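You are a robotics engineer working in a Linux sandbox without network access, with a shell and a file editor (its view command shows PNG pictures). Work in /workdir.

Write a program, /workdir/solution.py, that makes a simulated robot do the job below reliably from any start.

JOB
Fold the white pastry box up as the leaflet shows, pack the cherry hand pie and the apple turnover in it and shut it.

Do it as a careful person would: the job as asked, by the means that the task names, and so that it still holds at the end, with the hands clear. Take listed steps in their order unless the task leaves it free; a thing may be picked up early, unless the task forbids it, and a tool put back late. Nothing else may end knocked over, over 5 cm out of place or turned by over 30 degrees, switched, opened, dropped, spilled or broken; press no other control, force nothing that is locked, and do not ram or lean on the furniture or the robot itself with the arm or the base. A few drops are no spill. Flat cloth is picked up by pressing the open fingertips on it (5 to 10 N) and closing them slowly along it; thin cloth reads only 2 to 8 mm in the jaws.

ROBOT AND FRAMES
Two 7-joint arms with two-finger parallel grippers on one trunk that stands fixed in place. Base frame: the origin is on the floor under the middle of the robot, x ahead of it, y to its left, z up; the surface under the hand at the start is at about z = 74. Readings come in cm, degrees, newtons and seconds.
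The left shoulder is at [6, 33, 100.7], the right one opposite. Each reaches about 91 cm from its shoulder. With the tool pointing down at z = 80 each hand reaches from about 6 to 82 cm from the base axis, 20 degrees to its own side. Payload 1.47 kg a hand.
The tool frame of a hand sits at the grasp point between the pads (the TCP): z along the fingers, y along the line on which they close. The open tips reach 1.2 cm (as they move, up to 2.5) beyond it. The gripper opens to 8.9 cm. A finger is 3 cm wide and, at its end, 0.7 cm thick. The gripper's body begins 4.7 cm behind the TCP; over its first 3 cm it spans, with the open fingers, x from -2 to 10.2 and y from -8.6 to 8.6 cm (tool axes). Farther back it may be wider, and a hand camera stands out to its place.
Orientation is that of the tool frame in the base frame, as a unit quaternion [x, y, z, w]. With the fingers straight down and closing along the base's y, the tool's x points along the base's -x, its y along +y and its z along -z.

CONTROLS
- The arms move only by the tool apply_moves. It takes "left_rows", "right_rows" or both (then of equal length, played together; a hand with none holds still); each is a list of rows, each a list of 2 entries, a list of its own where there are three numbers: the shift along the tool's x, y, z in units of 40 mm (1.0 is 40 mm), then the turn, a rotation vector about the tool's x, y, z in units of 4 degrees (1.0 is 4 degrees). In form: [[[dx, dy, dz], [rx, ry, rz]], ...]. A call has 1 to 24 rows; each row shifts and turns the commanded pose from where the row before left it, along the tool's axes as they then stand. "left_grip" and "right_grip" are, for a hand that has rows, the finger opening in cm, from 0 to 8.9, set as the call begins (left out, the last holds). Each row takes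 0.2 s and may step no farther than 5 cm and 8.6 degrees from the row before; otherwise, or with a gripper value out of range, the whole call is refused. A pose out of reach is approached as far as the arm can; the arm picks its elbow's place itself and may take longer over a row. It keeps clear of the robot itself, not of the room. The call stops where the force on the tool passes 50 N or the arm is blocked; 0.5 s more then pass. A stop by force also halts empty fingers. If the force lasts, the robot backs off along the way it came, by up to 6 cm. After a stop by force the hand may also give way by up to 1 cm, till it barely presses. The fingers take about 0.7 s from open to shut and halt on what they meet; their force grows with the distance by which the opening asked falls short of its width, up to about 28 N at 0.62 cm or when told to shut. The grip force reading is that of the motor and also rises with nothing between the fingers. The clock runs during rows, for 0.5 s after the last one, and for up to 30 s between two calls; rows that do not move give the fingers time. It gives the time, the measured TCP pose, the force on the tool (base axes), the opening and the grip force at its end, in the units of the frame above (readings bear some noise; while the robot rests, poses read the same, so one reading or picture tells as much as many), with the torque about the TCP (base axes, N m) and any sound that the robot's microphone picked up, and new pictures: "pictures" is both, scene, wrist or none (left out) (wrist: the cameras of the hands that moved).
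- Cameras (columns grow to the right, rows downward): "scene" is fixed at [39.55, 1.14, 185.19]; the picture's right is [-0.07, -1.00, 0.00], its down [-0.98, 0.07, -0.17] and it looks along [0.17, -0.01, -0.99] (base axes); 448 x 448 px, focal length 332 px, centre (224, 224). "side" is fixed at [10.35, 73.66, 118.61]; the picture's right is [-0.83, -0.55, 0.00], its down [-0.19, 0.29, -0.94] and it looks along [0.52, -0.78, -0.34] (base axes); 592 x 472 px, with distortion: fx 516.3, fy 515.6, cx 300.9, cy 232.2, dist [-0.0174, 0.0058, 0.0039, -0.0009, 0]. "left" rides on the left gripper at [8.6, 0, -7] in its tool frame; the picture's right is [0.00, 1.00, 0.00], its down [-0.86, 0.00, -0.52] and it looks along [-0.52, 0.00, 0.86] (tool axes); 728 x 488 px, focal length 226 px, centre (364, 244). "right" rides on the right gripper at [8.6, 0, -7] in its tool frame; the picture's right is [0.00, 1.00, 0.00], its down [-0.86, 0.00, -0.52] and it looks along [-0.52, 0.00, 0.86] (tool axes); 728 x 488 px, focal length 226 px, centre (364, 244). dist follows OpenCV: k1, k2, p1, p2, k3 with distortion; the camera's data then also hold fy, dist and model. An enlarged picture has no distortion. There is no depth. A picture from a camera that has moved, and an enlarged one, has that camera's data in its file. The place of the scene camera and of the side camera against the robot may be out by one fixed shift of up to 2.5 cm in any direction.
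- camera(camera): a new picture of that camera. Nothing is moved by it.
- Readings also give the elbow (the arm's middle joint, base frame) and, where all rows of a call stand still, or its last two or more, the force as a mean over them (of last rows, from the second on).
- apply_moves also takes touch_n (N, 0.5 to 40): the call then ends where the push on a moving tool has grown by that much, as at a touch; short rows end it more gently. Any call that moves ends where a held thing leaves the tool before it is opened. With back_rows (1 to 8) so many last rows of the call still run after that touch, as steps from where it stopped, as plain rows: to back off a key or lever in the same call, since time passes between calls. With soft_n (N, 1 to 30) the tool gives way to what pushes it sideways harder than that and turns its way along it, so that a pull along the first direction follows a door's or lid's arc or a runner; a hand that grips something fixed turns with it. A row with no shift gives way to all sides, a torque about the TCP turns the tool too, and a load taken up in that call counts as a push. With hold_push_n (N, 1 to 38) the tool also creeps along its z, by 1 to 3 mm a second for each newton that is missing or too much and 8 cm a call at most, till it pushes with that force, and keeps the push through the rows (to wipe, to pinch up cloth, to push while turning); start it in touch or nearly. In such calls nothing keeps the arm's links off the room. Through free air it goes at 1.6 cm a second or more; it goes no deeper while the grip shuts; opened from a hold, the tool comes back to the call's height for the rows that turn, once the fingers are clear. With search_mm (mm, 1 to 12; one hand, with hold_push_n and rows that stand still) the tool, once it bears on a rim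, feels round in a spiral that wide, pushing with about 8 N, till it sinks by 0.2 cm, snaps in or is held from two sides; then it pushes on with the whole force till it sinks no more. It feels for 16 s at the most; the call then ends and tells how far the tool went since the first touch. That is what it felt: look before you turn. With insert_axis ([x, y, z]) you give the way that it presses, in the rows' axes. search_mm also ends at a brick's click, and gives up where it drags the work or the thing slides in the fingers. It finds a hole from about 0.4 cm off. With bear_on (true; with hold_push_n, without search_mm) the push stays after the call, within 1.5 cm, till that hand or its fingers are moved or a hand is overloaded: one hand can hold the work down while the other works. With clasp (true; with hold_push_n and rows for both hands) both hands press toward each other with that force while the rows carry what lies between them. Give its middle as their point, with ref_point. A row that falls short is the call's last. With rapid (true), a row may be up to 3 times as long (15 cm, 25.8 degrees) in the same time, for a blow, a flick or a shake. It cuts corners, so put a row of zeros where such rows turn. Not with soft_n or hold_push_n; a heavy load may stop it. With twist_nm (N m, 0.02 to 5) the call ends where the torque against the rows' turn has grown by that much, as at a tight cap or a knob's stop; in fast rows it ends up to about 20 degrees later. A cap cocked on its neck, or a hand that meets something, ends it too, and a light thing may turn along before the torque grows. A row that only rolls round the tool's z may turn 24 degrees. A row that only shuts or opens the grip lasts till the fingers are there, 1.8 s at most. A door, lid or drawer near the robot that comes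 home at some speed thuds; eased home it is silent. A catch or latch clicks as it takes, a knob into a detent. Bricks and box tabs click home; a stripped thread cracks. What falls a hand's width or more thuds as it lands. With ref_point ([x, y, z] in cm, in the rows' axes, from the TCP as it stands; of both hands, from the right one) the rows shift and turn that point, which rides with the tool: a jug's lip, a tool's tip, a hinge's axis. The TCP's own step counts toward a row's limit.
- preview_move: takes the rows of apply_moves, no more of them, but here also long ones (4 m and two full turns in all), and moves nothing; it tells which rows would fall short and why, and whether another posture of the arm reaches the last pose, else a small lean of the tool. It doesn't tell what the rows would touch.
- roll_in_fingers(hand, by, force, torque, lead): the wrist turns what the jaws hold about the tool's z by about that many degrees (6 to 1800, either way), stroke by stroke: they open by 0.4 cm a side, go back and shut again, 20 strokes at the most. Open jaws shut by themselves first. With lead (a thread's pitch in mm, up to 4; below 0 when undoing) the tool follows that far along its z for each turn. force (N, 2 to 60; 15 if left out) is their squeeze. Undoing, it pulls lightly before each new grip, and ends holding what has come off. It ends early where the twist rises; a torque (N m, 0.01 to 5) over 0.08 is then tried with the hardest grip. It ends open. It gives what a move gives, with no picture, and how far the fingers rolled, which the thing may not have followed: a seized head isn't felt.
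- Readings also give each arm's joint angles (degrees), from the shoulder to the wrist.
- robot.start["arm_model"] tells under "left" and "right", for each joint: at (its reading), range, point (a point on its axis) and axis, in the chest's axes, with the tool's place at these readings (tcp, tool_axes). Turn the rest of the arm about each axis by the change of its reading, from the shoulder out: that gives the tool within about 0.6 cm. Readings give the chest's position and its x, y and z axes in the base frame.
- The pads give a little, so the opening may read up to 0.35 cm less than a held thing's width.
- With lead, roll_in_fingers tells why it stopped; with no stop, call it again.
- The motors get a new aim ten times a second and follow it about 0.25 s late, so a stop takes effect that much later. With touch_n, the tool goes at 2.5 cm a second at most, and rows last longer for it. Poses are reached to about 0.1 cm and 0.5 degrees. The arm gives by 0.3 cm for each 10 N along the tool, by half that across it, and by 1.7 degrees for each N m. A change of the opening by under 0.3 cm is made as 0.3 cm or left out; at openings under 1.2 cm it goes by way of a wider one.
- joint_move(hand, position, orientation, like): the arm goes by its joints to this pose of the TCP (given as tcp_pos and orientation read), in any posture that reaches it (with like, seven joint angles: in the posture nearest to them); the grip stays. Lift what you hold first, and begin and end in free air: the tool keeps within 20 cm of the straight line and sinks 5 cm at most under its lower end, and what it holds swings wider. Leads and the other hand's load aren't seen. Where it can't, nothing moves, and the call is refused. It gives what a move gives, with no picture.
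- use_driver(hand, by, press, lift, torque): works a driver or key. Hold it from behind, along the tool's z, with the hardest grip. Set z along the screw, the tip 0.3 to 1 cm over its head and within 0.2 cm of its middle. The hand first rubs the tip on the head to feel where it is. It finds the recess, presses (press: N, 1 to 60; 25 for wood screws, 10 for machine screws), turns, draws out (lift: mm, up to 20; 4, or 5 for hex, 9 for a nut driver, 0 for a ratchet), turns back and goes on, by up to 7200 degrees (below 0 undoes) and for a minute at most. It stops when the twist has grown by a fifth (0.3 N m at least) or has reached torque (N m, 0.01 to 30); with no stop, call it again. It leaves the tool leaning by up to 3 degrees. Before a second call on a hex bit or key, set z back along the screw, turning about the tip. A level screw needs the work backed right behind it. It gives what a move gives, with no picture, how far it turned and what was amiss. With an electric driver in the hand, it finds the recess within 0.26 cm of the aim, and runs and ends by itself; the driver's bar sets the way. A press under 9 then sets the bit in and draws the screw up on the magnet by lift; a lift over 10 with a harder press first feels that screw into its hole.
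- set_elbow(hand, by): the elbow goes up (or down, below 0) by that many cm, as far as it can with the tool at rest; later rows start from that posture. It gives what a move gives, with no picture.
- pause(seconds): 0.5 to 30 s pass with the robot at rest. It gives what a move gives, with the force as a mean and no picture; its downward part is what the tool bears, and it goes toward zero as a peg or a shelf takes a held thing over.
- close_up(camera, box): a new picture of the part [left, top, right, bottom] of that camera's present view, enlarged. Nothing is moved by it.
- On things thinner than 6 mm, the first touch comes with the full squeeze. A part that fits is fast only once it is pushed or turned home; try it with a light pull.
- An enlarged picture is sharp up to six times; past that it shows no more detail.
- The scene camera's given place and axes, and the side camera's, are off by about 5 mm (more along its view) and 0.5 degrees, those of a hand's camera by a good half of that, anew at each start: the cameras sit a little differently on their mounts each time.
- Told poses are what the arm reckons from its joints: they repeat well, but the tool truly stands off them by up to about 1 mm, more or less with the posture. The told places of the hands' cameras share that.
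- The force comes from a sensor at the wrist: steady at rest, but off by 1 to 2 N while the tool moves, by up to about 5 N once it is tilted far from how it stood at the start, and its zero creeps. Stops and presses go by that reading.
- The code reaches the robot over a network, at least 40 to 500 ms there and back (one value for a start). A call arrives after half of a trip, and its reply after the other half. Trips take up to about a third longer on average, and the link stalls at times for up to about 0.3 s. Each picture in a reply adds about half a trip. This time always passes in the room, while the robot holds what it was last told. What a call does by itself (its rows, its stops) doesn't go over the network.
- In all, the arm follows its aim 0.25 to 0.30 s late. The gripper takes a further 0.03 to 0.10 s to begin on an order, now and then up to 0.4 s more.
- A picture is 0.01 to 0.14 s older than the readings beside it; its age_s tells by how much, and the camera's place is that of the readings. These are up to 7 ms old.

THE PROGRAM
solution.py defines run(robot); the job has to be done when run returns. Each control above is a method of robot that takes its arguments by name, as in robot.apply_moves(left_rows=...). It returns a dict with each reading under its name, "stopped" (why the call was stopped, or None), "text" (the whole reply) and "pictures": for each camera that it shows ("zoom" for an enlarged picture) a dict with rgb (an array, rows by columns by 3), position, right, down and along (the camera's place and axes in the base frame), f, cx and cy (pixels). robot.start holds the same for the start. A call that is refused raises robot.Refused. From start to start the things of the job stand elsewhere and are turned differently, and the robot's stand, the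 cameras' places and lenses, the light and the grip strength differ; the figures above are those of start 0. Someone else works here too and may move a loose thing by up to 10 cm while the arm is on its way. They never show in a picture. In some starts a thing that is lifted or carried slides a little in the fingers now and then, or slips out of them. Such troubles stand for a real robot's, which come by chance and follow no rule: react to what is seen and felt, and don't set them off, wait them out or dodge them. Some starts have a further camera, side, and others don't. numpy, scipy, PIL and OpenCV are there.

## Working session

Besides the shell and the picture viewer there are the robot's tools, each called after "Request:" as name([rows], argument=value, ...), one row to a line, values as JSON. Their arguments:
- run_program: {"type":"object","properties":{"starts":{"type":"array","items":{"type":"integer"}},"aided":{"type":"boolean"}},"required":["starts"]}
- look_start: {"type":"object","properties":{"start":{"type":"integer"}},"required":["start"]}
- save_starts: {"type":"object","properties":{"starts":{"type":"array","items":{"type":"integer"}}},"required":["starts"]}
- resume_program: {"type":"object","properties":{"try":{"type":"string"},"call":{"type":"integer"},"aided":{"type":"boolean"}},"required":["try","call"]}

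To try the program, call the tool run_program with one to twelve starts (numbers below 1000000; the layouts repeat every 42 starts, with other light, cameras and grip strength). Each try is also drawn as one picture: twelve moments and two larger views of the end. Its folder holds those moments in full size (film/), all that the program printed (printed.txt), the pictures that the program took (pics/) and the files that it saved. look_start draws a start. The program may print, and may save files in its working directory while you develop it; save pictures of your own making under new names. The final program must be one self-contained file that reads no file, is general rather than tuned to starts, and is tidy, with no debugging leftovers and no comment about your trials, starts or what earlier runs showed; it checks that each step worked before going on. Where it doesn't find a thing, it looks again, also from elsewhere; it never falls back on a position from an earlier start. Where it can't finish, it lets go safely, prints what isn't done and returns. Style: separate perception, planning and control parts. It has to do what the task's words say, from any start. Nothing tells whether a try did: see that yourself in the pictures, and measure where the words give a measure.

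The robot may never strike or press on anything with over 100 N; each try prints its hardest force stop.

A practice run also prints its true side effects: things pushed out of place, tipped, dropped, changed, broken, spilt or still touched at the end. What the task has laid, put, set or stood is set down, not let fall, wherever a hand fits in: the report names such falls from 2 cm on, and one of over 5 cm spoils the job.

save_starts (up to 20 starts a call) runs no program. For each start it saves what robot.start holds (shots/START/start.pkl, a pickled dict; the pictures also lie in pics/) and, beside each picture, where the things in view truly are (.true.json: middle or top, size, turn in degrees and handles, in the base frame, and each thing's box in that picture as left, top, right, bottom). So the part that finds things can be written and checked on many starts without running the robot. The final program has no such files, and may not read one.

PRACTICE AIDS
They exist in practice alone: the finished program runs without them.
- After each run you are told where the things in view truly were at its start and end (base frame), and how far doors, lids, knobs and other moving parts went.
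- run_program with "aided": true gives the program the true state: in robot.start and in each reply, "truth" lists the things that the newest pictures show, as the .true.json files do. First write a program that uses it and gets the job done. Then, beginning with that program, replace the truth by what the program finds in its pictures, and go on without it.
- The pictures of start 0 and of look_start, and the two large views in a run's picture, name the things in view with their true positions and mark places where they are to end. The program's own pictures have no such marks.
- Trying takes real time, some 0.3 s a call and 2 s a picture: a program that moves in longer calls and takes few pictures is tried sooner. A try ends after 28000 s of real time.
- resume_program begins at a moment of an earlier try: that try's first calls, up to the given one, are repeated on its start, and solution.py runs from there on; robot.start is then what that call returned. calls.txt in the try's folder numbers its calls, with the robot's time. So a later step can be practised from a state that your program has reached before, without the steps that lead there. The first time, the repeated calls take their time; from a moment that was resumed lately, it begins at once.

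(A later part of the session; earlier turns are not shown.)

```bash
cd /workdir; sed -n 1255,1620p solution.py
```

```text
# ======================================================================


class Job:
    """The steps of the job.  The front hand works at the front wall, the rear hand at the lid."""

    def __init__(self, robot):
        self.body = Body(robot)
        self.eyes = Eyes(self.body)
        self.table = TABLE_HEIGHT
        self.box = self.edge = self.stations = self.station = self.front = self.rear = self.holder = None
        self.pastries, self.packed = {}, {}
        self.free, self.loose = set(CREASES), set()
        self.steps = [
            ("finding the blank and the pastries", self.survey),
            ("laying the blank at the table's edge", lambda: self.place(self.stations.tray, DRAGGED)),
            ("folding the sides up", self.fold_sides),
            ("turning the ears in", self.fold_ears),
            ("raising the front wall", self.raise_front_wall),
            ("locking the inner wall", self.lock_inner_wall),
            ("raising the back wall", self.raise_back_wall),
            ("folding the lid's wings and flap", self.fold_lid),
            ("standing the lid up", self.stand_lid),
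            (f"packing the {PIE}", lambda: self.pack(PIE)),
            (f"packing the {TURNOVER}", lambda: self.pack(TURNOVER)),
            ("shutting the box", self.shut)]

    # ----- means that many steps share -----

    def angle(self, crease):
        return self.box.angles[crease]

    def expect(self, angles):
        """Note where some creases should stand now; the next look measures them afresh."""
        self.box.angles.update(angles)
        self.loose.update(angles)

    def other(self, arm):
        return self.rear if arm is self.front else self.front

    def lid_stands(self):
        return self.angle("back wall") > 30.0 and self.angle("lid") < 80.0

    def withdraw(self, *arms):
        """Take some hands to where they look at the box."""
        height = 33.0 if self.lid_stands() else 25.0
        if self.holder in arms:
            self.holder = None
        goals = {arm: look_pose(arm, self.box, -21.0 if arm is self.front else 20.0, height) for arm in arms}
        self.body.withdraw(goals, self.table + height - 8.0)

    def overlook(self, y):
        """Take both hands to where they see the whole table."""
        self.holder = None
        self.body.withdraw({arm: survey_pose(arm, y) for arm in self.body.arms}, self.table + 33.0)

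    def look(self, *arms):
        """Measure the box from above with some hands, by default with those that do not hold it."""
        arms = arms or [arm for arm in self.body.arms if arm is not self.holder]
        box = self.measure(arms)
        if box is None and len(arms) < 2:
            box = self.measure(self.body.arms)
        if box is None:
            self.overlook(SURVEY_PLACES[0])
            found = self.eyes.search(self.box, self.free, self.eyes.overview())
            if found is None:
                raise Trouble("the box is not to be seen")
            self.box = found
            box = self.measure(self.body.arms) or found
        self.box, self.loose = box, set()

    def measure(self, arms):
        self.withdraw(*arms)
        return self.eyes.measure(self.box, self.loose, self.free, [self.eyes.view(arm.name) for arm in arms])

    def hold(self, arm):
        """Pin the base to the table with one hand, and measure the box with the other."""
        if self.holder is not arm:
            outward = (FRONT if arm is self.front else BACK) * self.box.v
            self.press(arm, pose_at(self.box.origin + 4.0 * outward, aim(leaning(outward, 22.0), outward)))

    def press(self, arm, pose, force=20.0):
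        """Press on the card with one hand, and measure the box with the other."""
        other = self.other(arm)
        if self.holder is other:
            self.withdraw(other)
        self.holder = None
        arm.travel(shifted(pose, 1.1 * UP), self.table + 15.0, grip=0.0)
        arm.bear(force)
        self.holder, spot = arm, self.box.local(pose[0] + TIP * pose[1][:, 2])
        self.look()
        if self.holder is not arm or np.linalg.norm(level(self.box.local(arm.tip) - spot)) > 2.5:
            raise Trouble("the box moved away under the hand")

    def back_off(self):
        """Part the fingers and lift the hands, the upper one first."""
        self.holder = None
        for arm in sorted(self.body.arms, key=lambda arm: -arm.tip[2]):
            goal = arm.raised(arm.pose, min(arm.pose[0][2] + 16.0, self.table + 33.0))
            arm.stay(3, grip=float(np.clip(arm.gap + 1.2, 3.0, 8.9)))
            try:
                arm.move(goal, 2.0)
            except Trouble:
                arm.straighten(arm.within_reach((goal[0], aim(-UP, AHEAD))))

    def repeat(self, action, done, failure, tries=3):
        """Do something till the box shows that it has worked."""
        for attempt in range(tries):
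            if done():
                return
            try:
                action(attempt)
            except Trouble as trouble:
                print(f"Trying again, as {trouble}.")
                self.back_off()
                self.loose.update(self.free)
                self.look(*self.body.arms)
        if not done():
            raise Trouble(failure)

    def work(self, action, done, failure, slack=ROUGHLY, tries=3):
        """Repeat an action for which the box has to lie at its station, and closely so once the action has failed."""
        def in_place(attempt):
            self.place(self.station, min(slack, DRAGGED) if attempt else slack)
            action(attempt)

        self.repeat(in_place, done, failure, tries)

    # ----- moving the box -----

    def lies_at(self, station, slack):
        return all(np.less(self.box.offset(station), slack))

    def place(self, station, slack):
        """Slide the box to a station unless it lies near enough, with the pastries out of its way."""
        self.station = station
        if self.lies_at(station, slack):
            return
        locked = not self.free & TRAY
        slide, near, areas = (self.carry, CARRIED, lid_areas) if locked else (self.drag, DRAGGED, work_areas)
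        self.clear(areas(self.box, self.stations))
        self.look()
        self.repeat(lambda _: slide(station), lambda: self.lies_at(station, near), "the box does not slide", 5)

    def clear(self, areas):
        """Move the pastries out of some areas.  Far ones are drawn in too, before the lid rises into the arms' way."""
        self.overlook(SURVEY_PLACES[0])
        self.pastries.update(self.eyes.pastries(self.eyes.overview(), self.pastries, self.table))
        for name in [name for name in self.pastries if name not in self.packed]:
            if self.station is self.stations.lid:
                self.fetch(name, ARM_REACH + 1.0)
            for _ in range(3):
                if clearance(self.pastries[name].outline, areas) > 1.5:
                    break
                self.park(name, areas)

    def drag(self, station):
        """Slide the blank with both hands pressed on it."""
        blank = self.box
        spots = drag_spots(blank, station, self.front, self.rear, self.edge)

        def poses(box, height):
            return {arm: pose_at(box.at(*spot, height), aim(-UP, box.u)) for arm, spot in spots.items()}

        self.body.move({arm: arm.route(pose, self.table + 12.0) for arm, pose in poses(blank, 7.0).items()})
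        self.body.approach(poses(blank, 0.6))
        self.body.move({arm: [arm.pose] for arm in spots}, settle=3, hold_push_n=15.0)
        way = [poses(blank.towards(station, share), 0.0) for share in np.linspace(0.2, 1.0, 5)]
        self.body.move({arm: [(level(stop[arm][0]) + arm.pose[0][2] * UP, stop[arm][1]) for stop in way]
                        for arm in spots}, 1.0, hold_push_n=15.0)
        self.box = blank.towards(station)
        self.look()

    def carry(self, station):
        """Slide the box by its locked front wall."""
        box = self.box
        arm = self.front if self.front.reach(tray_grip(box)[0]) < ARM_REACH else self.rear
        aside = self.other(arm)
        self.body.withdraw({aside: survey_pose(aside, 38.0)}, self.table + 33.0)
        arm.travel(tray_grip(box), self.table + 12.0, grip=4.0)
        arm.stay(grip=0.0)
        arm.move(tray_grip(station), 1.5)
        arm.stay(grip=3.0)
        arm.shift(6.0 * UP)
        self.box = box.towards(station)
        self.look()

    # ----- getting ready -----

    def survey(self):
        """Find the blank, the pastries and the table's edge."""
        for y in SURVEY_PLACES:
            self.overlook(y)
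            views = self.eyes.overview()
            self.box = self.box or self.eyes.search(Box(self.table * UP, 90.0), (), views)
            self.pastries = self.eyes.pastries(views, self.pastries, self.table)
            if self.box and len(self.pastries) == 2:
                break
        else:
            raise Trouble("they are not all to be seen")
        self.front, self.rear = self.body.arms[::-self.box.sense]
        self.feel_table()
        self.stations = plan_stations(self.edge, self.table, self.box.sense)
        self.calibrate()

    def feel_table(self):
        """Touch the table's near edge and its top, away from the blank."""
        areas = blank_areas(self.box)
        y = max((-2.0, 2.0, -10.0, 10.0, -18.0, 18.0),
                key=lambda y: min(8.0, clearance([(x, y, 0.0) for x in range(22, 42, 4)], areas)))
        arm, axes = self.body.right if y > 0 else self.body.left, aim(-UP, AHEAD)
        aside = self.other(arm)
        self.body.move({arm: arm.route(pose_at([22.0, y, self.table + 2.0], axes), self.table + 15.0),
                        aside: aside.route(survey_pose(aside, 35.0), self.table + 15.0)})
        if arm.shift(-3.0 * UP, SLOW, touch_n=3.0) or not arm.shift(28.0 * AHEAD, SLOW, touch_n=3.0):
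            raise Trouble("the table's edge is not to be felt")
        arm.shift(-0.6 * AHEAD, SLOW)
        arm.shift(1.2 * AHEAD, 0.1, touch_n=2.0)
        self.edge = arm.tip[0] + BLADE_HALF_WIDTH
        arm.move([shifted(arm.pose, shift) for shift in (-AHEAD, 2.0 * UP - AHEAD, 2.0 * UP + 2.5 * AHEAD)], STEADY)
        if not arm.shift(-2.0 * UP, 0.1, touch_n=2.0):
            raise Trouble("the table's top is not to be felt")
        if abs(arm.tip[2] - self.table) > 0.25:
            self.table = self.box.origin[2] = arm.tip[2]
        self.body.table_corner = (self.edge, self.table)

    def calibrate(self):
        """Look at the flat blank from several sides, to learn how the hands' cameras sit."""
        for _ in range(3):
            views = []
            for spin, height in ((70.0, 14.0), (-70.0, 14.0), (0.0, 24.0)):
                self.body.move({arm: arm.route(study_pose(arm, self.box.at(0.0, v, height), spin), self.table + 14.0)
                                for arm, v in ((self.front, -12.0), (self.rear, 26.0))})
                views += [self.eyes.view(arm.name) for arm in self.body.arms]
            blank = self.eyes.calibrate(self.box, views)
            if blank:
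                self.box = blank
                return
            self.look()
        print("The views of the blank do not agree; the cameras are taken as told.")

    # ----- the tray -----

    def fold_sides(self):
        def crease_far_side(attempt):
            """Lift the rest of the blank against the far side, which then stands off the table."""
            self.press(self.front, pose_at(self.box.at(12.3, -5.0), aim(leaning(-self.box.v, 15.0), self.box.u)), 15.0)
            box, top = self.box, 55.0 + 10.0 * attempt
            self.rear.travel(shifted(blank_lift_pose(box, 0.0), -1.7 * box.u), self.table + 10.0)
            self.rear.move([blank_lift_pose(box, angle) for angle in sweep(0.0, top, 2.0)], 1.0, settle=2)
            self.rear.move([blank_lift_pose(box, angle) for angle in sweep(top, 0.0, 3.5)], 1.5)
            self.rear.shift(-2.0 * box.u)
            self.expect({SIDE[FAR]: 19.0})
            self.look(*self.body.arms)

        def fold(side, attempt):
            arm = self.front if side == FAR else self.rear
            self.hold(self.other(arm))
            box, start = self.box, min(self.angle(SIDE[side]), 70.0)
            arm.travel(shifted(side_pose(box, side, start), 1.5 * side * box.u), self.table + 10.0)
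            arm.move([side_pose(box, side, angle) for angle in sweep(start, 172.0, 6.0)], 1.0, settle=8 + 15 * attempt)
            arm.move([side_pose(box, side, angle) for angle in sweep(172.0, 76.0, 10.0)], 1.5)
            self.expect({SIDE[side]: 88.0, EAR[side, FRONT]: -34.0, EAR[side, BACK]: -34.0})
            self.look()

        self.work(crease_far_side, lambda: self.angle(SIDE[FAR]) > 12.0, "the far side stays flat", AT_THE_EDGE)
        for side, slack in ((FAR, ROUGHLY), (NEAR, AT_THE_EDGE)):
            self.work(lambda attempt: fold(side, attempt), lambda: self.angle(SIDE[side]) > 78.0,
                      f"the {SIDE[side]} does not stay up", slack)

    def fold_ear(self, side, end, top, rest, dwell):
        """Sweep an ear in past its place; it springs back to about `rest`."""
        arm = self.front if end == FRONT else self.rear
        self.hold(self.other(arm))
        box, start = self.box, self.angle(EAR[side, end]) - 30.0
        arm.travel(ear_pose(box, side, end, start), self.table + 10.0)
        path = [ear_pose(box, side, end, angle) for angle in sweep(start, top, 10.0)]
        if arm.move(path, STEADY, settle=dwell, touch_n=15.0):
            raise Trouble(f"the {EAR[side, end]} catches")
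        arm.move([ear_pose(box, side, end, angle) for angle in sweep(top, rest - 12.0, 12.0)], 1.5)
        self.expect({EAR[side, end]: rest, SIDE[side]: self.angle(SIDE[side])})
        self.look()

    def ease_side(self, side, end):
        """Push a side out a little; while it leans in, its ears dig into the card under them."""
        arm = self.front if end == FRONT else self.rear
        self.hold(self.other(arm))
        box, start = self.box, self.angle(SIDE[side])
        arm.travel(easing_pose(box, side, end, start + 14.0), self.table + 10.0)
        arm.move(easing_pose(box, side, end, 84.0), SLOW, settle=2)
        arm.move(easing_pose(box, side, end, 100.0), STEADY)
        self.expect({SIDE[side]: 85.0})
        self.look()

    def fold_ears(self):
        def turn_in(attempt):
            if self.angle(SIDE[side]) > 89.5:
                self.ease_side(side, end)
            self.fold_ear(side, end, 152.0, 79.0, 2 + 10 * attempt)

        for end in (BACK, FRONT):
            for side in (NEAR, FAR):
                self.work(turn_in, lambda: self.angle(EAR[side, end]) > 65.0, f"the {EAR[side, end]} does not stay in")

    def raise_front_wall(self):
        def crease(attempt):
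            """Tip the tray up against the front wall, which then stands off the table."""
            self.press(self.front, pose_at(self.box.at(0.0, -13.0), aim(leaning(-self.box.v, 15.0), self.box.u)), 15.0)
            box, top = self.box, 42.0 + 8.0 * attempt
            grip, upward = side_grip(box)

            def tipped(first, last):
                return [swung(grip, box.at(0.0, -HALF_V, CARD / 2), np.cross(box.v, UP), angle)
                        for angle in sweep(first, last, 4.0)]

            self.rear.move(self.rear.route(shifted(grip, 5.0 * upward), self.table + 12.0), grip=4.0)
            self.rear.approach(grip)
            self.rear.stay(grip=0.0)
            self.rear.move(tipped(0.0, top), STEADY, settle=3)
            self.rear.move(tipped(top, 12.0), 1.5)
            self.holder = None
            self.front.shift(box.along(0.0, -4.0, 9.0))
            self.rear.move(tipped(12.0, 0.0), 1.5)
            self.rear.stay(grip=3.0)
            self.rear.shift(7.0 * upward)
            self.expect({"front wall": 14.0, SIDE[NEAR]: self.angle(SIDE[NEAR])})
            self.look()

        def lift(attempt):
            self.hold(self.rear)
            box, start = self.box, self.angle("front wall")
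            self.front.travel(shifted(front_wall_pose(box, start), -2.0 * box.v), self.table + 14.0)
            self.front.move([front_wall_pose(box, angle) for angle in sweep(start, 90.0, 5.0)], STEADY,
                            settle=2 + 10 * attempt)
            self.front.shift(box.along(0.0, -9.0, 2.0), 2.0)
            self.expect({"front wall": 41.0})
            self.look()

        self.work(crease, lambda: self.angle("front wall") > 8.0, "the front wall stays flat")
        self.work(lift, lambda: self.angle("front wall") > 33.0, "the front wall does not stay up")

    def lock_inner_wall(self):
        def bend(attempt):
            """Pinch the inner wall and turn it against the front wall."""
            self.hold(self.rear)
            box, arm = self.box, self.front
            front, start = self.angle("front wall") + 3.0, self.angle("rim") + self.angle("inner wall")

            def turning(first, last, count):
                return [inner_wall_grip(box, *angles) for angles in np.linspace(first, last, count)]

            arm.move(arm.route(inner_wall_grip(box, front, start, 11.0), self.table + 16.0), grip=4.5)
            arm.move(inner_wall_grip(box, front, start), 1.5)
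            arm.stay(grip=0.0)
            arm.move(turning((front, start), (23.0, 89.0), 14), 1.0, settle=10 + 10 * attempt)
            arm.move(turning((23.0, 89.0), (40.0, 45.0), 6), 1.0)
            arm.stay(grip=4.0)
            arm.move(inner_wall_grip(box, 40.0, 45.0, 10.0), 2.0)
            self.expect({"front wall": 41.0, "rim": 0.0, "inner wall": 40.0})
            self.look(*self.body.arms)

        def square(side):
            """Push a side upright, so that its ear does not stand in the inner wall's way."""
            self.front.travel(upright_pose(self.box, side, 2.5), self.table + 14.0)
            self.front.move(upright_pose(self.box, side, -0.25), SLOW, settle=8)
            self.front.move(upright_pose(self.box, side, 1.5), STEADY)
```

```bash
cd /workdir; sed -n 1620,1960p solution.py
```

```text
            self.front.move(upright_pose(self.box, side, 1.5), STEADY)
            self.expect({SIDE[side]: 89.0, EAR[side, FRONT]: 87.0})

        def roll(_):
            """Roll the inner wall over the ears with one hand and press its tabs home with the other."""
            self.hold(self.rear)
            for side in (NEAR, FAR):
                square(side)
            self.look()
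            box, arm, self.body.clicks = self.box, self.front, 0
            arm.travel(jaw_pose(box, 1, -17.0, 7.2, 4.4, 28.0), self.table + 16.0, grip=4.4)
            over = ((-10.0, 7.6, 30.0), (-7.5, 7.0, 35.0), (-5.7, 6.7, 33.0), (-5.3, 5.0, 22.0),
                    (-5.1, 4.0, 15.0), (-5.0, 3.0, 10.0), (-5.0, 2.3, 5.0))
            if arm.move([jaw_pose(box, 1, v, w, 4.4, tilt) for v, w, tilt in over], SLOW, touch_n=16.0):
                raise Trouble("the inner wall catches on the ears")
            for gap, v, w in ((3.2, -9.4, 1.8), (2.2, -9.4, 1.6), (1.3, -9.3, 1.5), (0.75, -9.15, 1.5)):
                arm.move(jaw_pose(box, -1, v, w, gap), 0.5, grip=gap, settle=2)
            press_tabs(box)
            arm.stay(2, grip=3.0)
            arm.shift(8.0 * UP)
            self.box.angles.update(dict.fromkeys(TRAY, 90.0))
            self.expect({"front wall": 90.0, "rim": 90.0, "inner wall": 90.0})
            self.look()

        def press_tabs(box):
            """Press on the rim while the jaws shut, to bring the tabs over their slots, and part, to let them in."""
            self.holder, pusher = None, rim_press_pose(box)
            aside = shifted(pusher, box.along(-3.0, 10.0, 5.0))
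            self.rear.move(self.rear.route(aside, self.table + 14.0))
            self.rear.move([shifted(pusher, 2.0 * UP), pusher], 2.5)
            self.rear.shift(-1.8 * UP, 0.15, touch_n=3.0)
            for _ in range(12):
                self.rear.shift(-0.3 * UP, 0.15, settle=1)
                for gap in (0.0, 0.95):
                    if not clicked() and self.rear.force[2] > 14.0:
                        self.front.stay(4, grip=gap)
                if clicked() or self.rear.force[2] > 36.0:
                    break
            self.rear.move([shifted(pusher, UP), aside], 2.0)

        def clicked():
            return self.body.clicks >= 2

        self.work(bend, lambda: self.angle("rim") + self.angle("inner wall") > 28.0, "the inner wall stays straight")
        self.work(roll, lambda: clicked() and self.angle("front wall") > 82.0, "the tabs do not click home")
        self.box.angles.update(dict.fromkeys(TRAY, 90.0))
        self.free -= TRAY

    # ----- the lid -----

    def raise_back_wall(self):
        def lift(attempt):
            self.hold(self.front)
            box, arm, start = self.box, self.rear, max(0.0, self.angle("back wall") - 4.0)
            arm.travel(shifted(lid_lift_pose(box, start), box.along(-1.0, 2.8)), self.table + 8.0 + 0.4 * start)
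            arm.move([lid_lift_pose(box, slope) for slope in sweep(start, 92.0, 3.5)], STEADY, settle=15 + 20 * attempt)
            arm.move([lid_lift_pose(box, slope) for slope in sweep(92.0, 35.0, 6.0)], 1.5)
            arm.shift(box.along(-3.0, 5.0))
            self.expect({"back wall": 27.0})
            self.look()

        for side in (NEAR, FAR):
            self.work(lambda attempt: self.fold_ear(side, BACK, 168.0, 94.0, 10 + 15 * attempt),
                      lambda: self.angle(EAR[side, BACK]) > 86.0, f"the {EAR[side, BACK]} does not stay in")
        self.station = self.stations.lid
        self.work(lift, lambda: self.angle("back wall") > 17.0, "the back wall falls flat again", CARRIED)

    def turn_panel(self, crease, grip, top, rest):
        """Pinch a panel of the raised lid and turn it about its crease; it springs back to about `rest`."""
        self.hold(self.front)
        box, arm, start = self.box, self.rear, self.angle(crease)
        first = grip(box, start)
        arm.move(arm.route(shifted(first, -7.0 * first[1][:, 2]), self.table + 18.0), grip=5.0)
        arm.move(first, 1.5)
        arm.stay(grip=0.0)
        arm.move([grip(box, angle) for angle in sweep(start, top, 7.0)], 1.0, settle=5)
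        arm.move([grip(box, angle) for angle in sweep(top, rest, 8.0)], 1.0)
        arm.stay(2, grip=3.5)
        arm.shift(-6.0 * arm.pose[1][:, 2], 2.0)
        self.expect({crease: rest})
        self.look()

    def fold_lid(self):
        def limp_wings():
            return [side for side in (NEAR, FAR) if self.angle(WING[side]) < 88.0]

        def fold_wings(attempt):
            """Lay the lid flat on the table with one hand and sweep its wings over with the other."""
            box, arm, slope = self.box, self.rear, lid_slope(self.box)
            arm.move(arm.route(look_pose(arm, box, 30.0, 18.0), self.table + 18.0))
            self.holder = None
            self.front.move(self.front.route(lid_press_pose(box, slope + 15.0), self.table + 16.0))
            self.front.move([lid_press_pose(box, angle) for angle in sweep(slope + 15.0, 3.0, 6.0)], SLOW)
            self.front.bear(15.0)
            for side in limp_wings():
                start = max(0.0, self.angle(WING[side]) - 10.0)
                arm.travel(shifted(wing_pose(box, side, start), 2.0 * side * box.u), self.table + 12.0)
                arm.move([wing_pose(box, side, angle) for angle in sweep(start, 172.0, 6.0)], 1.0,
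                         settle=8 + 20 * attempt)
                arm.move([wing_pose(box, side, angle) for angle in sweep(172.0, 70.0, 10.0)], 1.5)
                self.expect({WING[side]: 95.0})
            arm.shift(box.along(0.0, 2.0, 15.0))
            self.front.move([lid_press_pose(box, angle) for angle in sweep(8.0, 40.0, 8.0)], STEADY)
            self.expect({"back wall": 0.8 * self.angle("back wall")})
            self.look()

        self.work(lambda attempt: self.turn_panel(WING[FAR], wing_grip, 85.0, 44.0),
                  lambda: self.angle(WING[FAR]) > 28.0, "the far wing stays flat")
        self.work(lambda attempt: self.turn_panel("flap", flap_grip, 110.0 + 10.0 * attempt, 60.0),
                  lambda: self.angle("flap") > 48.0, "the flap does not stay up")
        self.work(fold_wings, lambda: not limp_wings(), "the wings do not stay up", DRAGGED)

    def steady_tray(self):
        """Set the front hand against the front wall, so that the tray does not slide when the lid is pushed."""
        stop = backstop_pose(self.box, FRONT)
        self.front.travel(shifted(stop, -1.5 * self.box.v), self.table + 14.0)
        self.front.move(stop, SLOW)

    def stand_lid(self):
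        def crease(attempt):
            """Push the lid over the tray and let it come back."""
            box, arm, slope = self.box, self.rear, min(lid_slope(self.box), 42.0) - 2.0
            self.steady_tray()
            arm.travel(shifted(lid_end_pose(box, slope), 5.0 * box.v), self.table + max(22.0, 0.6 * lid_slope(box)))
            over = [(back, 3.0, 14.6, 40.0) for back in sweep(50.0, 90.0, 4.0)]
            over += [(90.0, lid, 12.0, np.interp(lid, [0.0, 60.0], [40.0, 20.0])) for lid in sweep(3.0, 70.0, 3.0)]
            arm.move([lid_end_pose(box, angle) for angle in sweep(slope, 45.0, 4.0)]
                     + [lid_face_pose(box, *place) for place in over], 1.2, settle=2)
            arm.stay(5 + 9 * attempt)
            arm.move([lid_face_pose(box, *place) for place in np.linspace(over[-1], (40.0, 30.0, 12.0, 40.0), 10)], 1.5)
            arm.shift(4.0 * box.v)
            self.front.shift(-1.5 * box.v)
            self.expect({"back wall": 46.0, "lid": 37.0})
            self.look()

        self.station = self.stations.packing
        self.work(crease, lambda: self.angle("back wall") + self.angle("lid") > 62.0,
                  "the lid does not stay up", CARRIED)

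    # ----- the pastries -----

    def hand_for(self, name):
        return min(self.body.arms, key=lambda arm: arm.reach(self.pastries[name].centre))

    def spot(self, name, arm):
        """Look for a pastry from where a hand is, and then from elsewhere.  Gives all pastries that show with it."""
        found = self.eyes.pastries([self.eyes.view(arm.name)], self.pastries, self.table, self.pastries[name].centre)
        for y in SURVEY_PLACES:
            if name in found:
                break
            self.overlook(y)
            found = self.eyes.pastries(self.eyes.overview(), self.pastries, self.table)
        if name not in found:
            raise Trouble(f"the {name} is not to be seen")
        return found

    def stays_put(self, name, arm, distance):
        """Look for a pastry from over it.  Returns whether it still lies there, with the hand at the ready."""
        before, (position, _) = self.pastries[name], arm.pose
        self.pastries[name] = self.spot(name, arm)[name]
        return max(map(np.linalg.norm, (self.pastries[name].centre - before.centre, arm.pose[0] - position))) < distance

    def hover(self, arm, pose, grip):
        """Bring a hand to a pose over the table.  From high up it goes by its joints, to arrive with the elbow up."""
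        if arm.tip[2] > self.table + 30.0:
            arm.straighten(arm.raised(pose, self.table + 33.0))
        by_lid = self.lid_stands() and np.linalg.norm(level(pose[0] - self.box.at(0.0, 5.0))) < 22.0
        arm.move(arm.route(pose, self.table + (33.0 if by_lid else 12.0)), grip=grip)

    def fetch(self, name, reach):
        """Rake a pastry in till it lies within some reach of a shoulder."""
        def too_far():
            return self.hand_for(name).reach(self.pastries[name].centre) > reach

        if not too_far():
            return
        for _ in range(7):
            arm = self.hand_for(name)
            self.hover(arm, peer_pose(arm, self.pastries[name].centre), 3.0)
            if self.stays_put(name, arm, 3.0):
                if not too_far():
                    return
                self.rake(arm, name)
        raise Trouble(f"the {name} cannot be drawn into reach")

    def pick(self, name, twist):
        """Take a pastry up gently.  Returns the hand that holds it."""
        for _ in range(6):
            self.fetch(name, ARM_REACH + 2.0)
            arm = self.hand_for(name)
            self.hover(arm, shifted(pastry_grip(arm, self.pastries[name], twist(arm)), 10.0 * UP), 7.2)
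            if not self.stays_put(name, arm, 2.5):
                continue
            grip = pastry_grip(arm, self.pastries[name], arm.twist(*arm.pose))
            arm.move(arm.glide(arm.pose, shifted(grip, 7.0 * UP)), 2.5)
            if not arm.move(grip, SLOW, touch_n=2.5) and arm.close_gently(6.1, 9):
                return arm
            arm.stay(grip=7.2)
            arm.shift(10.0 * UP)
        raise Trouble(f"the {name} cannot be taken up")

    def rake(self, arm, name):
        pastry = self.pastries[name]
        start, end = rake_path(arm, pastry)
        arm.move(arm.route(shifted(start, 2.5 * UP), self.table + 6.0))
        if not arm.move(start, SLOW, touch_n=2.5):
            arm.move(end, 1.0)
            self.pastries[name] = pastry._replace(centre=pastry.centre + 0.85 * (end[0] - start[0]))
            arm.shift(1.5 * unit(start[0] - end[0]) + 0.5 * UP, 2.0)
        arm.shift(4.0 * UP)

    def set_down(self, arm, name, legs, floor):
        """Carry the held pastry and lay it down; if something lies under it there, take it back to where it was.

        Gives whether it was still held at the end, and the pastries that show then.
        """
        start, passed = arm.pose, []
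        try:
            for leg in legs:
                arm.move(leg, 2.0, loaded=True)
                passed += leg
                arm.raise_elbow(25.0)
        except Trouble as trouble:
            print(f"The {name} was not carried all the way, as {trouble}.")
        if arm.squeeze > 0.8 and not arm.lower(start[0][2] + floor):
            arm.move([arm.raised(arm.pose, start[0][2] + 7.0), *reversed(passed)], 2.0)
            arm.lower(start[0][2])
        held = arm.squeeze > 0.8
        arm.stay(2, grip=arm.gap + 1.0)
        self.pastries[name] = Pastry(name, level(arm.pose[0]) + self.table * UP, arm.pose[1][:, 0])
        arm.move(arm.raised(arm.pose, start[0][2] + 11.0), 2.5)
        found = self.spot(name, arm)
        self.pastries.update(found)
        return held, found

    def park(self, name, areas):
        arm = self.pick(name, lambda hand: 0.0)
        spot = parking_spot(arm, self.pastries[name], areas + blank_areas(self.box), self.edge)
        direction = pastry_grip(arm, spot, arm.twist(*arm.pose))[1][:, 0]
        self.set_down(arm, name, carry_legs(arm, [arm.pose[0], spot.centre], [], direction), 0.05)

    def slot_for(self, name):
        other = PIE if name == TURNOVER else TURNOVER
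        half = -self.packed.get(other, 0) or first_half(self.box, self.pastries[name], self.pastries[other])
        return self.box.at(SLOT_U * half, SLOT_V)

    def note_packed(self, pastry):
        self.packed[pastry.name] = FAR if self.box.local(pastry.centre)[0] > 0.0 else NEAR

    def pack(self, name):
        def put_in(_):
            box, slot = self.box, self.slot_for(name)
            self.overlook(38.0)
            try:
                arm = self.pick(name, lambda hand: hand.twist(slot, aim(-UP, -box.v)))
            except Trouble:
                if not lies_inside(box, self.pastries[name], -0.3):
                    raise
                print(f"The {name} stays where it lies in the box.")
                self.note_packed(self.pastries[name])
                return
            legs = carry_legs(arm, *way_into(box, arm.pose[0], slot), -box.v)
            held, found = self.set_down(arm, name, legs, CARD + 0.05)
            self.look(*self.body.arms)
            if held and lies_inside(self.box, found[name]):
                for pastry in found.values():
                    self.packed.pop(pastry.name, None)
                    if lies_inside(self.box, pastry):
                        self.note_packed(pastry)

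        self.work(put_in, lambda: name in self.packed, f"the {name} is not in the box", tries=4)

    # ----- shutting -----

    def is_shut(self):
        return self.angle("back wall") > 80.0 and self.angle("lid") > 85.0

    def lower_lid(self):
        """Push the back wall upright first, so that the wings pass the ears, and then the lid over the tray."""
        box, back, lid = self.box, self.angle("back wall"), self.angle("lid")
        tilt = max(22.0, 102.0 - back - lid)
        way = [*np.linspace((back, lid, 2.0, tilt), (90.0, max(lid, 48.0), 2.0, 22.0), 10),
               (90.0, max(lid, 60.0), 3.5, 20.0), (90.0, 66.0, 6.0, 20.0), (90.0, 66.0, 12.0, 20.0)]
        path = [lid_face_pose(box, *place, camera=-1) for place in way]
        self.steady_tray()
        self.rear.travel(shifted(path[0], 3.5 * box.v), self.table + 33.0)
        if self.rear.move(path, 0.8, settle=2, touch_n=25.0):
            raise Trouble("the wings catch on the tray")

    def shut(self):
        def tuck(_):
            self.look(*self.body.arms)
            self.stand_lid()
            self.place(self.station, ROUGHLY)
            box = self.box
            self.lower_lid()
            self.front.shift(box.along(0.0, -4.0, 10.0))
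            self.front.move(tuck_pose(box, 62.0, 40.0))
            self.front.move([tuck_pose(box, 66.0, flap) for flap in sweep(50.0, 72.0, 4.0)], SLOW)
            stop = backstop_pose(box, BACK)
            self.rear.move([shifted(self.rear.pose, box.along(0.0, 4.0, 4.0)), shifted(stop, box.along(0.0, 2.0, 8.0)),
                            shifted(stop, 2.0 * box.v)])
            self.rear.move(stop, 0.5)
            way = ((66.0, 90.0), (68.0, 104.0), (76.0, 104.0), (81.0, 100.0), (81.0, 88.0))
            self.front.move([tuck_pose(box, lid, flap) for lid, flap in way], 0.3, settle=1)
            self.front.shift(box.along(0.0, -2.0, 0.2), 0.5)
            self.rear.shift(box.along(0.0, 6.0, 8.0))
            self.front.shift(box.along(0.0, -3.0, 9.0))
            self.front.move([pose_at(box.at(0.0, -6.0, height), aim(-UP, -box.v)) for height in (14.0, 10.0)])
            self.front.move(pose_at(box.at(0.0, -6.0, 5.3), aim(-UP, -box.v)), 0.3, touch_n=8.0)
            self.expect({"back wall": 88.0, "lid": 92.0, "flap": 87.0})
            self.look()

        for name in self.pastries:
            self.pack(name)
        self.repeat(tuck, self.is_shut, "the lid does not stay shut")

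    def let_go(self):
        try:
            self.back_off()
        except Trouble as trouble:
            print(f"The hands are not clear, as {trouble}.")


def run(robot):
    job = Job(robot)
    for index, (_, step) in enumerate(job.steps):
        try:
            step()
        except Trouble as trouble:
            job.let_go()
            print(f"Stopped, as {trouble}. Not done: {'; '.join(name for name, _ in job.steps[index:])}.")
            return
    print("The box is folded, packed and shut.")
```

```bash
cd /workdir; cat src/*.py | cmp - solution.py && echo same; ls | head -50; ls -d runs/* 2>/dev/null | tail -3
```

```text
same
__pycache__
dev
old
pics
runs
shots
solution.py
src
start0
runs/067_start52
runs/067_start58
runs/068_start19
```

Request:
run_program(starts=[20,21,22,23,24,25,26,27,28,29])

```text
start 20: the program ran to its end; ended at 954 s after 450 calls; force stops 0; side effects: none; picture: runs/069_start20/film.png
truly, at the start (base frame, cm): white pastry box middle [61.8, 1.5, 74.1], turned -7.0 degrees; cherry hand pie middle [75.2, 40.8, 75.0], turned 126.0 degrees; white pastry box inside top [61.8, 1.6, 74.2], turned -7.0 degrees; apple turnover middle [69.5, -33.2, 75.0], turned 148.0 degrees
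truly, at the end (base frame, cm): white pastry box middle [48.4, -1.6, 74.1], turned 0.0 degrees; cherry hand pie middle [52.0, -2.4, 75.2], turned 90.0 degrees; white pastry box inside top [48.4, -1.4, 74.2], turned 0.0 degrees; apple turnover middle [44.9, -1.9, 75.2], turned 90.0 degrees; white pastry box lid flap middle [48.4, 23.1, 90.3], turned to 58.3 degrees (shut 90.0, open 0.0); white pastry box left lid wing middle [39.8, 16.9, 83.2], turned to 94.5 degrees (shut 90.0, open 0.0); white pastry box lid middle [48.4, 18.3, 81.6], turned to 40.6 degrees (shut 90.0, open 0.0); white pastry box right lid wing middle [56.9, 16.9, 83.2], turned to 95.1 degrees (shut 90.0, open 0.0); white pastry box wall top middle [48.4, -10.3, 79.5], turned to 84.7 degrees (shut 90.0, open 0.0); white pastry box front wall middle [48.4, -10.5, 76.8], turned to 89.5 degrees (shut 90.0, open 0.0); white pastry box inner wall middle [48.4, -10.0, 76.9], turned to 94.5 degrees (shut 90.0, open 0.0); white pastry box left back ear middle [42.1, 6.6, 76.8], turned to 100.3 degrees (shut 90.0, open 0.0); white pastry box left front ear middle [42.2, -10.3, 76.8], turned to 89.6 degrees (shut 90.0, open 0.0); white pastry box back wall middle [48.4, 10.1, 74.5], turned to 9.3 degrees (shut 90.0, open 0.0); white pastry box right back ear middle [54.7, 6.7, 76.8], turned to 100.1 degrees (shut 90.0, open 0.0); white pastry box right front ear middle [54.6, -10.3, 76.8], turned to 89.6 degrees (shut 90.0, open 0.0)
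truly, parts that move: white pastry box left lid wing turns from 90 (shut) to 0 (open) degrees: 0 at the start, 0 to 171.1 on the way, 94.5 at the end; white pastry box left back ear turns from 90 (shut) to 0 (open) degrees: 0 at the start, -82 to 162.7 on the way, 100.3 at the end; white pastry box inner wall turns from 90 (shut) to 0 (open) degrees: -0 at the start, -0.7 to 130.8 on the way, 94.5 at the end; white pastry box lid turns from 90 (shut) to 0 (open) degrees: 0 at the start, -2.1 to 90.4 on the way, 40.6 at the end; white pastry box left front ear turns from 90 (shut) to 0 (open) degrees: -0 at the start, -78.2 to 147.1 on the way, 89.6 at the end; white pastry box lid flap turns from 90 (shut) to 0 (open) degrees: 0 at the start, 0 to 110.3 on the way, 58.3 at the end; white pastry box wall top turns from 90 (shut) to 0 (open) degrees: -0 at the start, -0.3 to 89 on the way, 84.7 at the end; white pastry box back wall turns from 90 (shut) to 0 (open) degrees: -0 at the start, -0.1 to 90.5 on the way, 9.3 at the end
Trying again, as the wings catch on the tray.
Trying again, as something is in the fingers' way.
The box is folded, packed and shut.

start 21: the program ran to its end; ended at 879 s after 411 calls; force stops 0; side effects: none; picture: runs/069_start21/film.png
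truly, at the start (base frame, cm): white pastry box middle [51.8, 9.0, 74.1], turned 11.0 degrees; cherry hand pie middle [53.9, 52.0, 75.0], turned 125.0 degrees; white pastry box inside top [51.8, 9.1, 74.2], turned 11.0 degrees; apple turnover middle [76.3, -21.7, 75.0], turned 79.0 degrees; white pastry box lid middle [47.3, 31.5, 74.1], turned to 0.0 degrees (shut 90.0, open 0.0); white pastry box back wall middle [49.5, 20.4, 74.1], turned to -0.0 degrees (shut 90.0, open 0.0); white pastry box left lid wing middle [36.6, 29.8, 74.1], turned to 0.0 degrees (shut 90.0, open 0.0); white pastry box left back ear middle [38.0, 18.1, 74.1], turned to 0.0 degrees (shut 90.0, open 0.0); white pastry box right lid wing middle [58.0, 34.0, 74.1], turned to 0.0 degrees (shut 90.0, open 0.0); white pastry box lid flap middle [45.2, 42.2, 74.1], turned to 0.0 degrees (shut 90.0, open 0.0); white pastry box right back ear middle [61.1, 22.7, 74.1], turned to 0.0 degrees (shut 90.0, open 0.0); white pastry box left side middle [40.2, 6.7, 74.1], turned to 0.0 degrees (shut 90.0, open 0.0); white pastry box right side middle [63.4, 11.3, 74.1], turned to 0.0 degrees (shut 90.0, open 0.0); white pastry box front wall middle [54.1, -2.5, 74.1], turned to -0.0 degrees (shut 90.0, open 0.0); leaflet middle [81.6, 15.8, 87.3], turned -96.0 degrees; white pastry box left front ear middle [42.5, -4.7, 74.1], turned to -0.0 degrees (shut 90.0, open 0.0)
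truly, at the end (base frame, cm): white pastry box middle [43.7, -5.8, 74.1], turned 1.0 degrees; cherry hand pie middle [47.4, -6.2, 75.2], turned 91.0 degrees; white pastry box inside top [43.7, -5.7, 74.2], turned 1.0 degrees; apple turnover middle [40.2, -6.5, 75.2], turned 93.0 degrees; white pastry box wall top middle [43.8, -14.5, 79.5], turned to 86.1 degrees (shut 90.0, open 0.0); white pastry box back wall middle [43.5, 3.3, 76.8], turned to 87.9 degrees (shut 90.0, open 0.0); white pastry box front wall middle [43.8, -14.8, 76.8], turned to 89.5 degrees (shut 90.0, open 0.0); white pastry box inner wall middle [43.8, -14.2, 76.9], turned to 93.1 degrees (shut 90.0, open 0.0); white pastry box left back ear middle [37.3, 2.9, 76.8], turned to 89.6 degrees (shut 90.0, open 0.0); white pastry box lid flap middle [43.8, -13.9, 76.9], turned to 86.7 degrees (shut 90.0, open 0.0); white pastry box left front ear middle [37.6, -14.6, 76.8], turned to 89.6 degrees (shut 90.0, open 0.0); white pastry box right back ear middle [49.8, 3.0, 76.8], turned to 89.6 degrees (shut 90.0, open 0.0); white pastry box right front ear middle [50.0, -14.4, 76.8], turned to 89.6 degrees (shut 90.0, open 0.0); white pastry box lid middle [43.7, -5.2, 79.3], turned to 93.2 degrees (shut 90.0, open 0.0); white pastry box left lid wing middle [35.0, -5.7, 77.2], turned to 93.2 degrees (shut 90.0, open 0.0); white pastry box left side middle [34.5, -5.9, 76.8], turned to 89.4 degrees (shut 90.0, open 0.0)
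truly, parts that move: white pastry box lid turns from 90 (shut) to 0 (open) degrees: 0 at the start, -2.2 to 93.2 on the way, 93.2 at the end; white pastry box back wall turns from 90 (shut) to 0 (open) degrees: -0 at the start, -0 to 90.5 on the way, 87.9 at the end; white pastry box left lid wing turns from 90 (shut) to 0 (open) degrees: 0 at the start, 0 to 169.4 on the way, 93.2 at the end; white pastry box left back ear turns from 90 (shut) to 0 (open) degrees: 0 at the start, -81.8 to 166 on the way, 89.6 at the end; white pastry box right lid wing turns from 90 (shut) to 0 (open) degrees: 0 at the start, -0.2 to 169.7 on the way, 93.5 at the end; white pastry box lid flap turns from 90 (shut) to 0 (open) degrees: 0 at the start, 0 to 110.3 on the way, 86.7 at the end; white pastry box right back ear turns from 90 (shut) to 0 (open) degrees: 0 at the start, -76.8 to 165.2 on the way, 89.6 at the end; white pastry box left side turns from 90 (shut) to 0 (open) degrees: 0 at the start, 0 to 164.3 on the way, 89.4 at the end
The box is folded, packed and shut.

start 22: the program ran to its end; ended at 1077 s after 442 calls; force stops 0; side effects: none; picture: runs/069_start22/film.png
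truly, at the start (base frame, cm): white pastry box middle [53.7, 0.4, 74.1], turned 35.0 degrees; cherry hand pie middle [65.3, 25.3, 75.0], turned -70.0 degrees; white pastry box inside top [53.6, 0.5, 74.2], turned 35.0 degrees; apple turnover middle [78.8, -39.7, 75.0], turned 118.0 degrees; white pastry box lid middle [40.3, 19.1, 74.1], turned to -0.0 degrees (shut 90.0, open 0.0); white pastry box right lid wing middle [49.0, 25.8, 74.1], turned to 0.0 degrees (shut 90.0, open 0.0); white pastry box back wall middle [46.9, 9.9, 74.1], turned to -0.0 degrees (shut 90.0, open 0.0); white pastry box lid flap middle [34.0, 28.0, 74.1], turned to 0.0 degrees (shut 90.0, open 0.0); white pastry box left lid wing middle [31.2, 13.1, 74.1], turned to 0.0 degrees (shut 90.0, open 0.0); white pastry box right back ear middle [56.5, 16.7, 74.1], turned to 0.0 degrees (shut 90.0, open 0.0); white pastry box left back ear middle [37.3, 3.0, 74.1], turned to 0.0 degrees (shut 90.0, open 0.0); white pastry box right side middle [63.3, 7.3, 74.1], turned to -0.0 degrees (shut 90.0, open 0.0); white pastry box left side middle [44.0, -6.4, 74.1], turned to 0.0 degrees (shut 90.0, open 0.0); white pastry box front wall middle [60.4, -9.1, 74.1], turned to -0.0 degrees (shut 90.0, open 0.0)
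truly, at the end (base frame, cm): white pastry box middle [48.5, -1.8, 74.1], turned 0.0 degrees; cherry hand pie middle [52.0, -2.3, 75.2], turned -90.0 degrees; white pastry box inside top [48.5, -1.7, 74.2], turned 0.0 degrees; apple turnover middle [44.9, -2.4, 75.2], turned 91.0 degrees; white pastry box wall top middle [48.5, -10.6, 79.5], turned to 84.9 degrees (shut 90.0, open 0.0); white pastry box back wall middle [48.6, 7.2, 76.8], turned to 87.9 degrees (shut 90.0, open 0.0); white pastry box front wall middle [48.5, -10.8, 76.8], turned to 89.5 degrees (shut 90.0, open 0.0); white pastry box inner wall middle [48.5, -10.3, 76.9], turned to 94.3 degrees (shut 90.0, open 0.0); white pastry box left back ear middle [42.4, 6.9, 76.7], turned to 91.2 degrees (shut 90.0, open 0.0); white pastry box lid flap middle [48.5, -9.9, 76.8], turned to 86.4 degrees (shut 90.0, open 0.0); white pastry box left front ear middle [42.4, -10.5, 76.7], turned to 89.6 degrees (shut 90.0, open 0.0); white pastry box right back ear middle [54.7, 6.8, 76.7], turned to 90.8 degrees (shut 90.0, open 0.0); white pastry box right front ear middle [54.6, -10.6, 76.7], turned to 89.6 degrees (shut 90.0, open 0.0); white pastry box lid middle [48.5, -1.3, 79.3], turned to 93.5 degrees (shut 90.0, open 0.0); white pastry box left lid wing middle [40.0, -1.6, 77.1], turned to 95.0 degrees (shut 90.0, open 0.0); white pastry box left side middle [39.5, -1.8, 76.8], turned to 91.3 degrees (shut 90.0, open 0.0)
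truly, parts that move: white pastry box lid turns from 90 (shut) to 0 (open) degrees: -0 at the start, -2.4 to 93.5 on the way, 93.5 at the end; white pastry box right lid wing turns from 90 (shut) to 0 (open) degrees: 0 at the start, 0 to 172 on the way, 97 at the end; white pastry box back wall turns from 90 (shut) to 0 (open) degrees: -0 at the start, -0 to 90.5 on the way, 87.9 at the end; white pastry box lid flap turns from 90 (shut) to 0 (open) degrees: 0 at the start, 0 to 109.9 on the way, 86.4 at the end; white pastry box left lid wing turns from 90 (shut) to 0 (open) degrees: 0 at the start, 0 to 170.8 on the way, 95 at the end; white pastry box right back ear turns from 90 (shut) to 0 (open) degrees: 0 at the start, -77.2 to 165.7 on the way, 90.8 at the end; white pastry box left back ear turns from 90 (shut) to 0 (open) degrees: 0 at the start, -81 to 167.8 on the way, 91.2 at the end; white pastry box right side turns from 90 (shut) to 0 (open) degrees: -0 at the start, -0 to 163 on the way, 91.2 at the end
The box is folded, packed and shut.

start 23: the program ran to its end; ended at 921 s after 444 calls; force stops 0; side effects: none; picture: runs/069_start23/film.png
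truly, at the start (base frame, cm): white pastry box middle [58.0, 1.9, 74.1], turned 160.0 degrees; cherry hand pie middle [77.1, 39.7, 75.0], turned 169.0 degrees; white pastry box inside top [58.0, 1.8, 74.2], turned 160.0 degrees; apple turnover middle [80.9, -23.5, 75.0], turned 87.0 degrees
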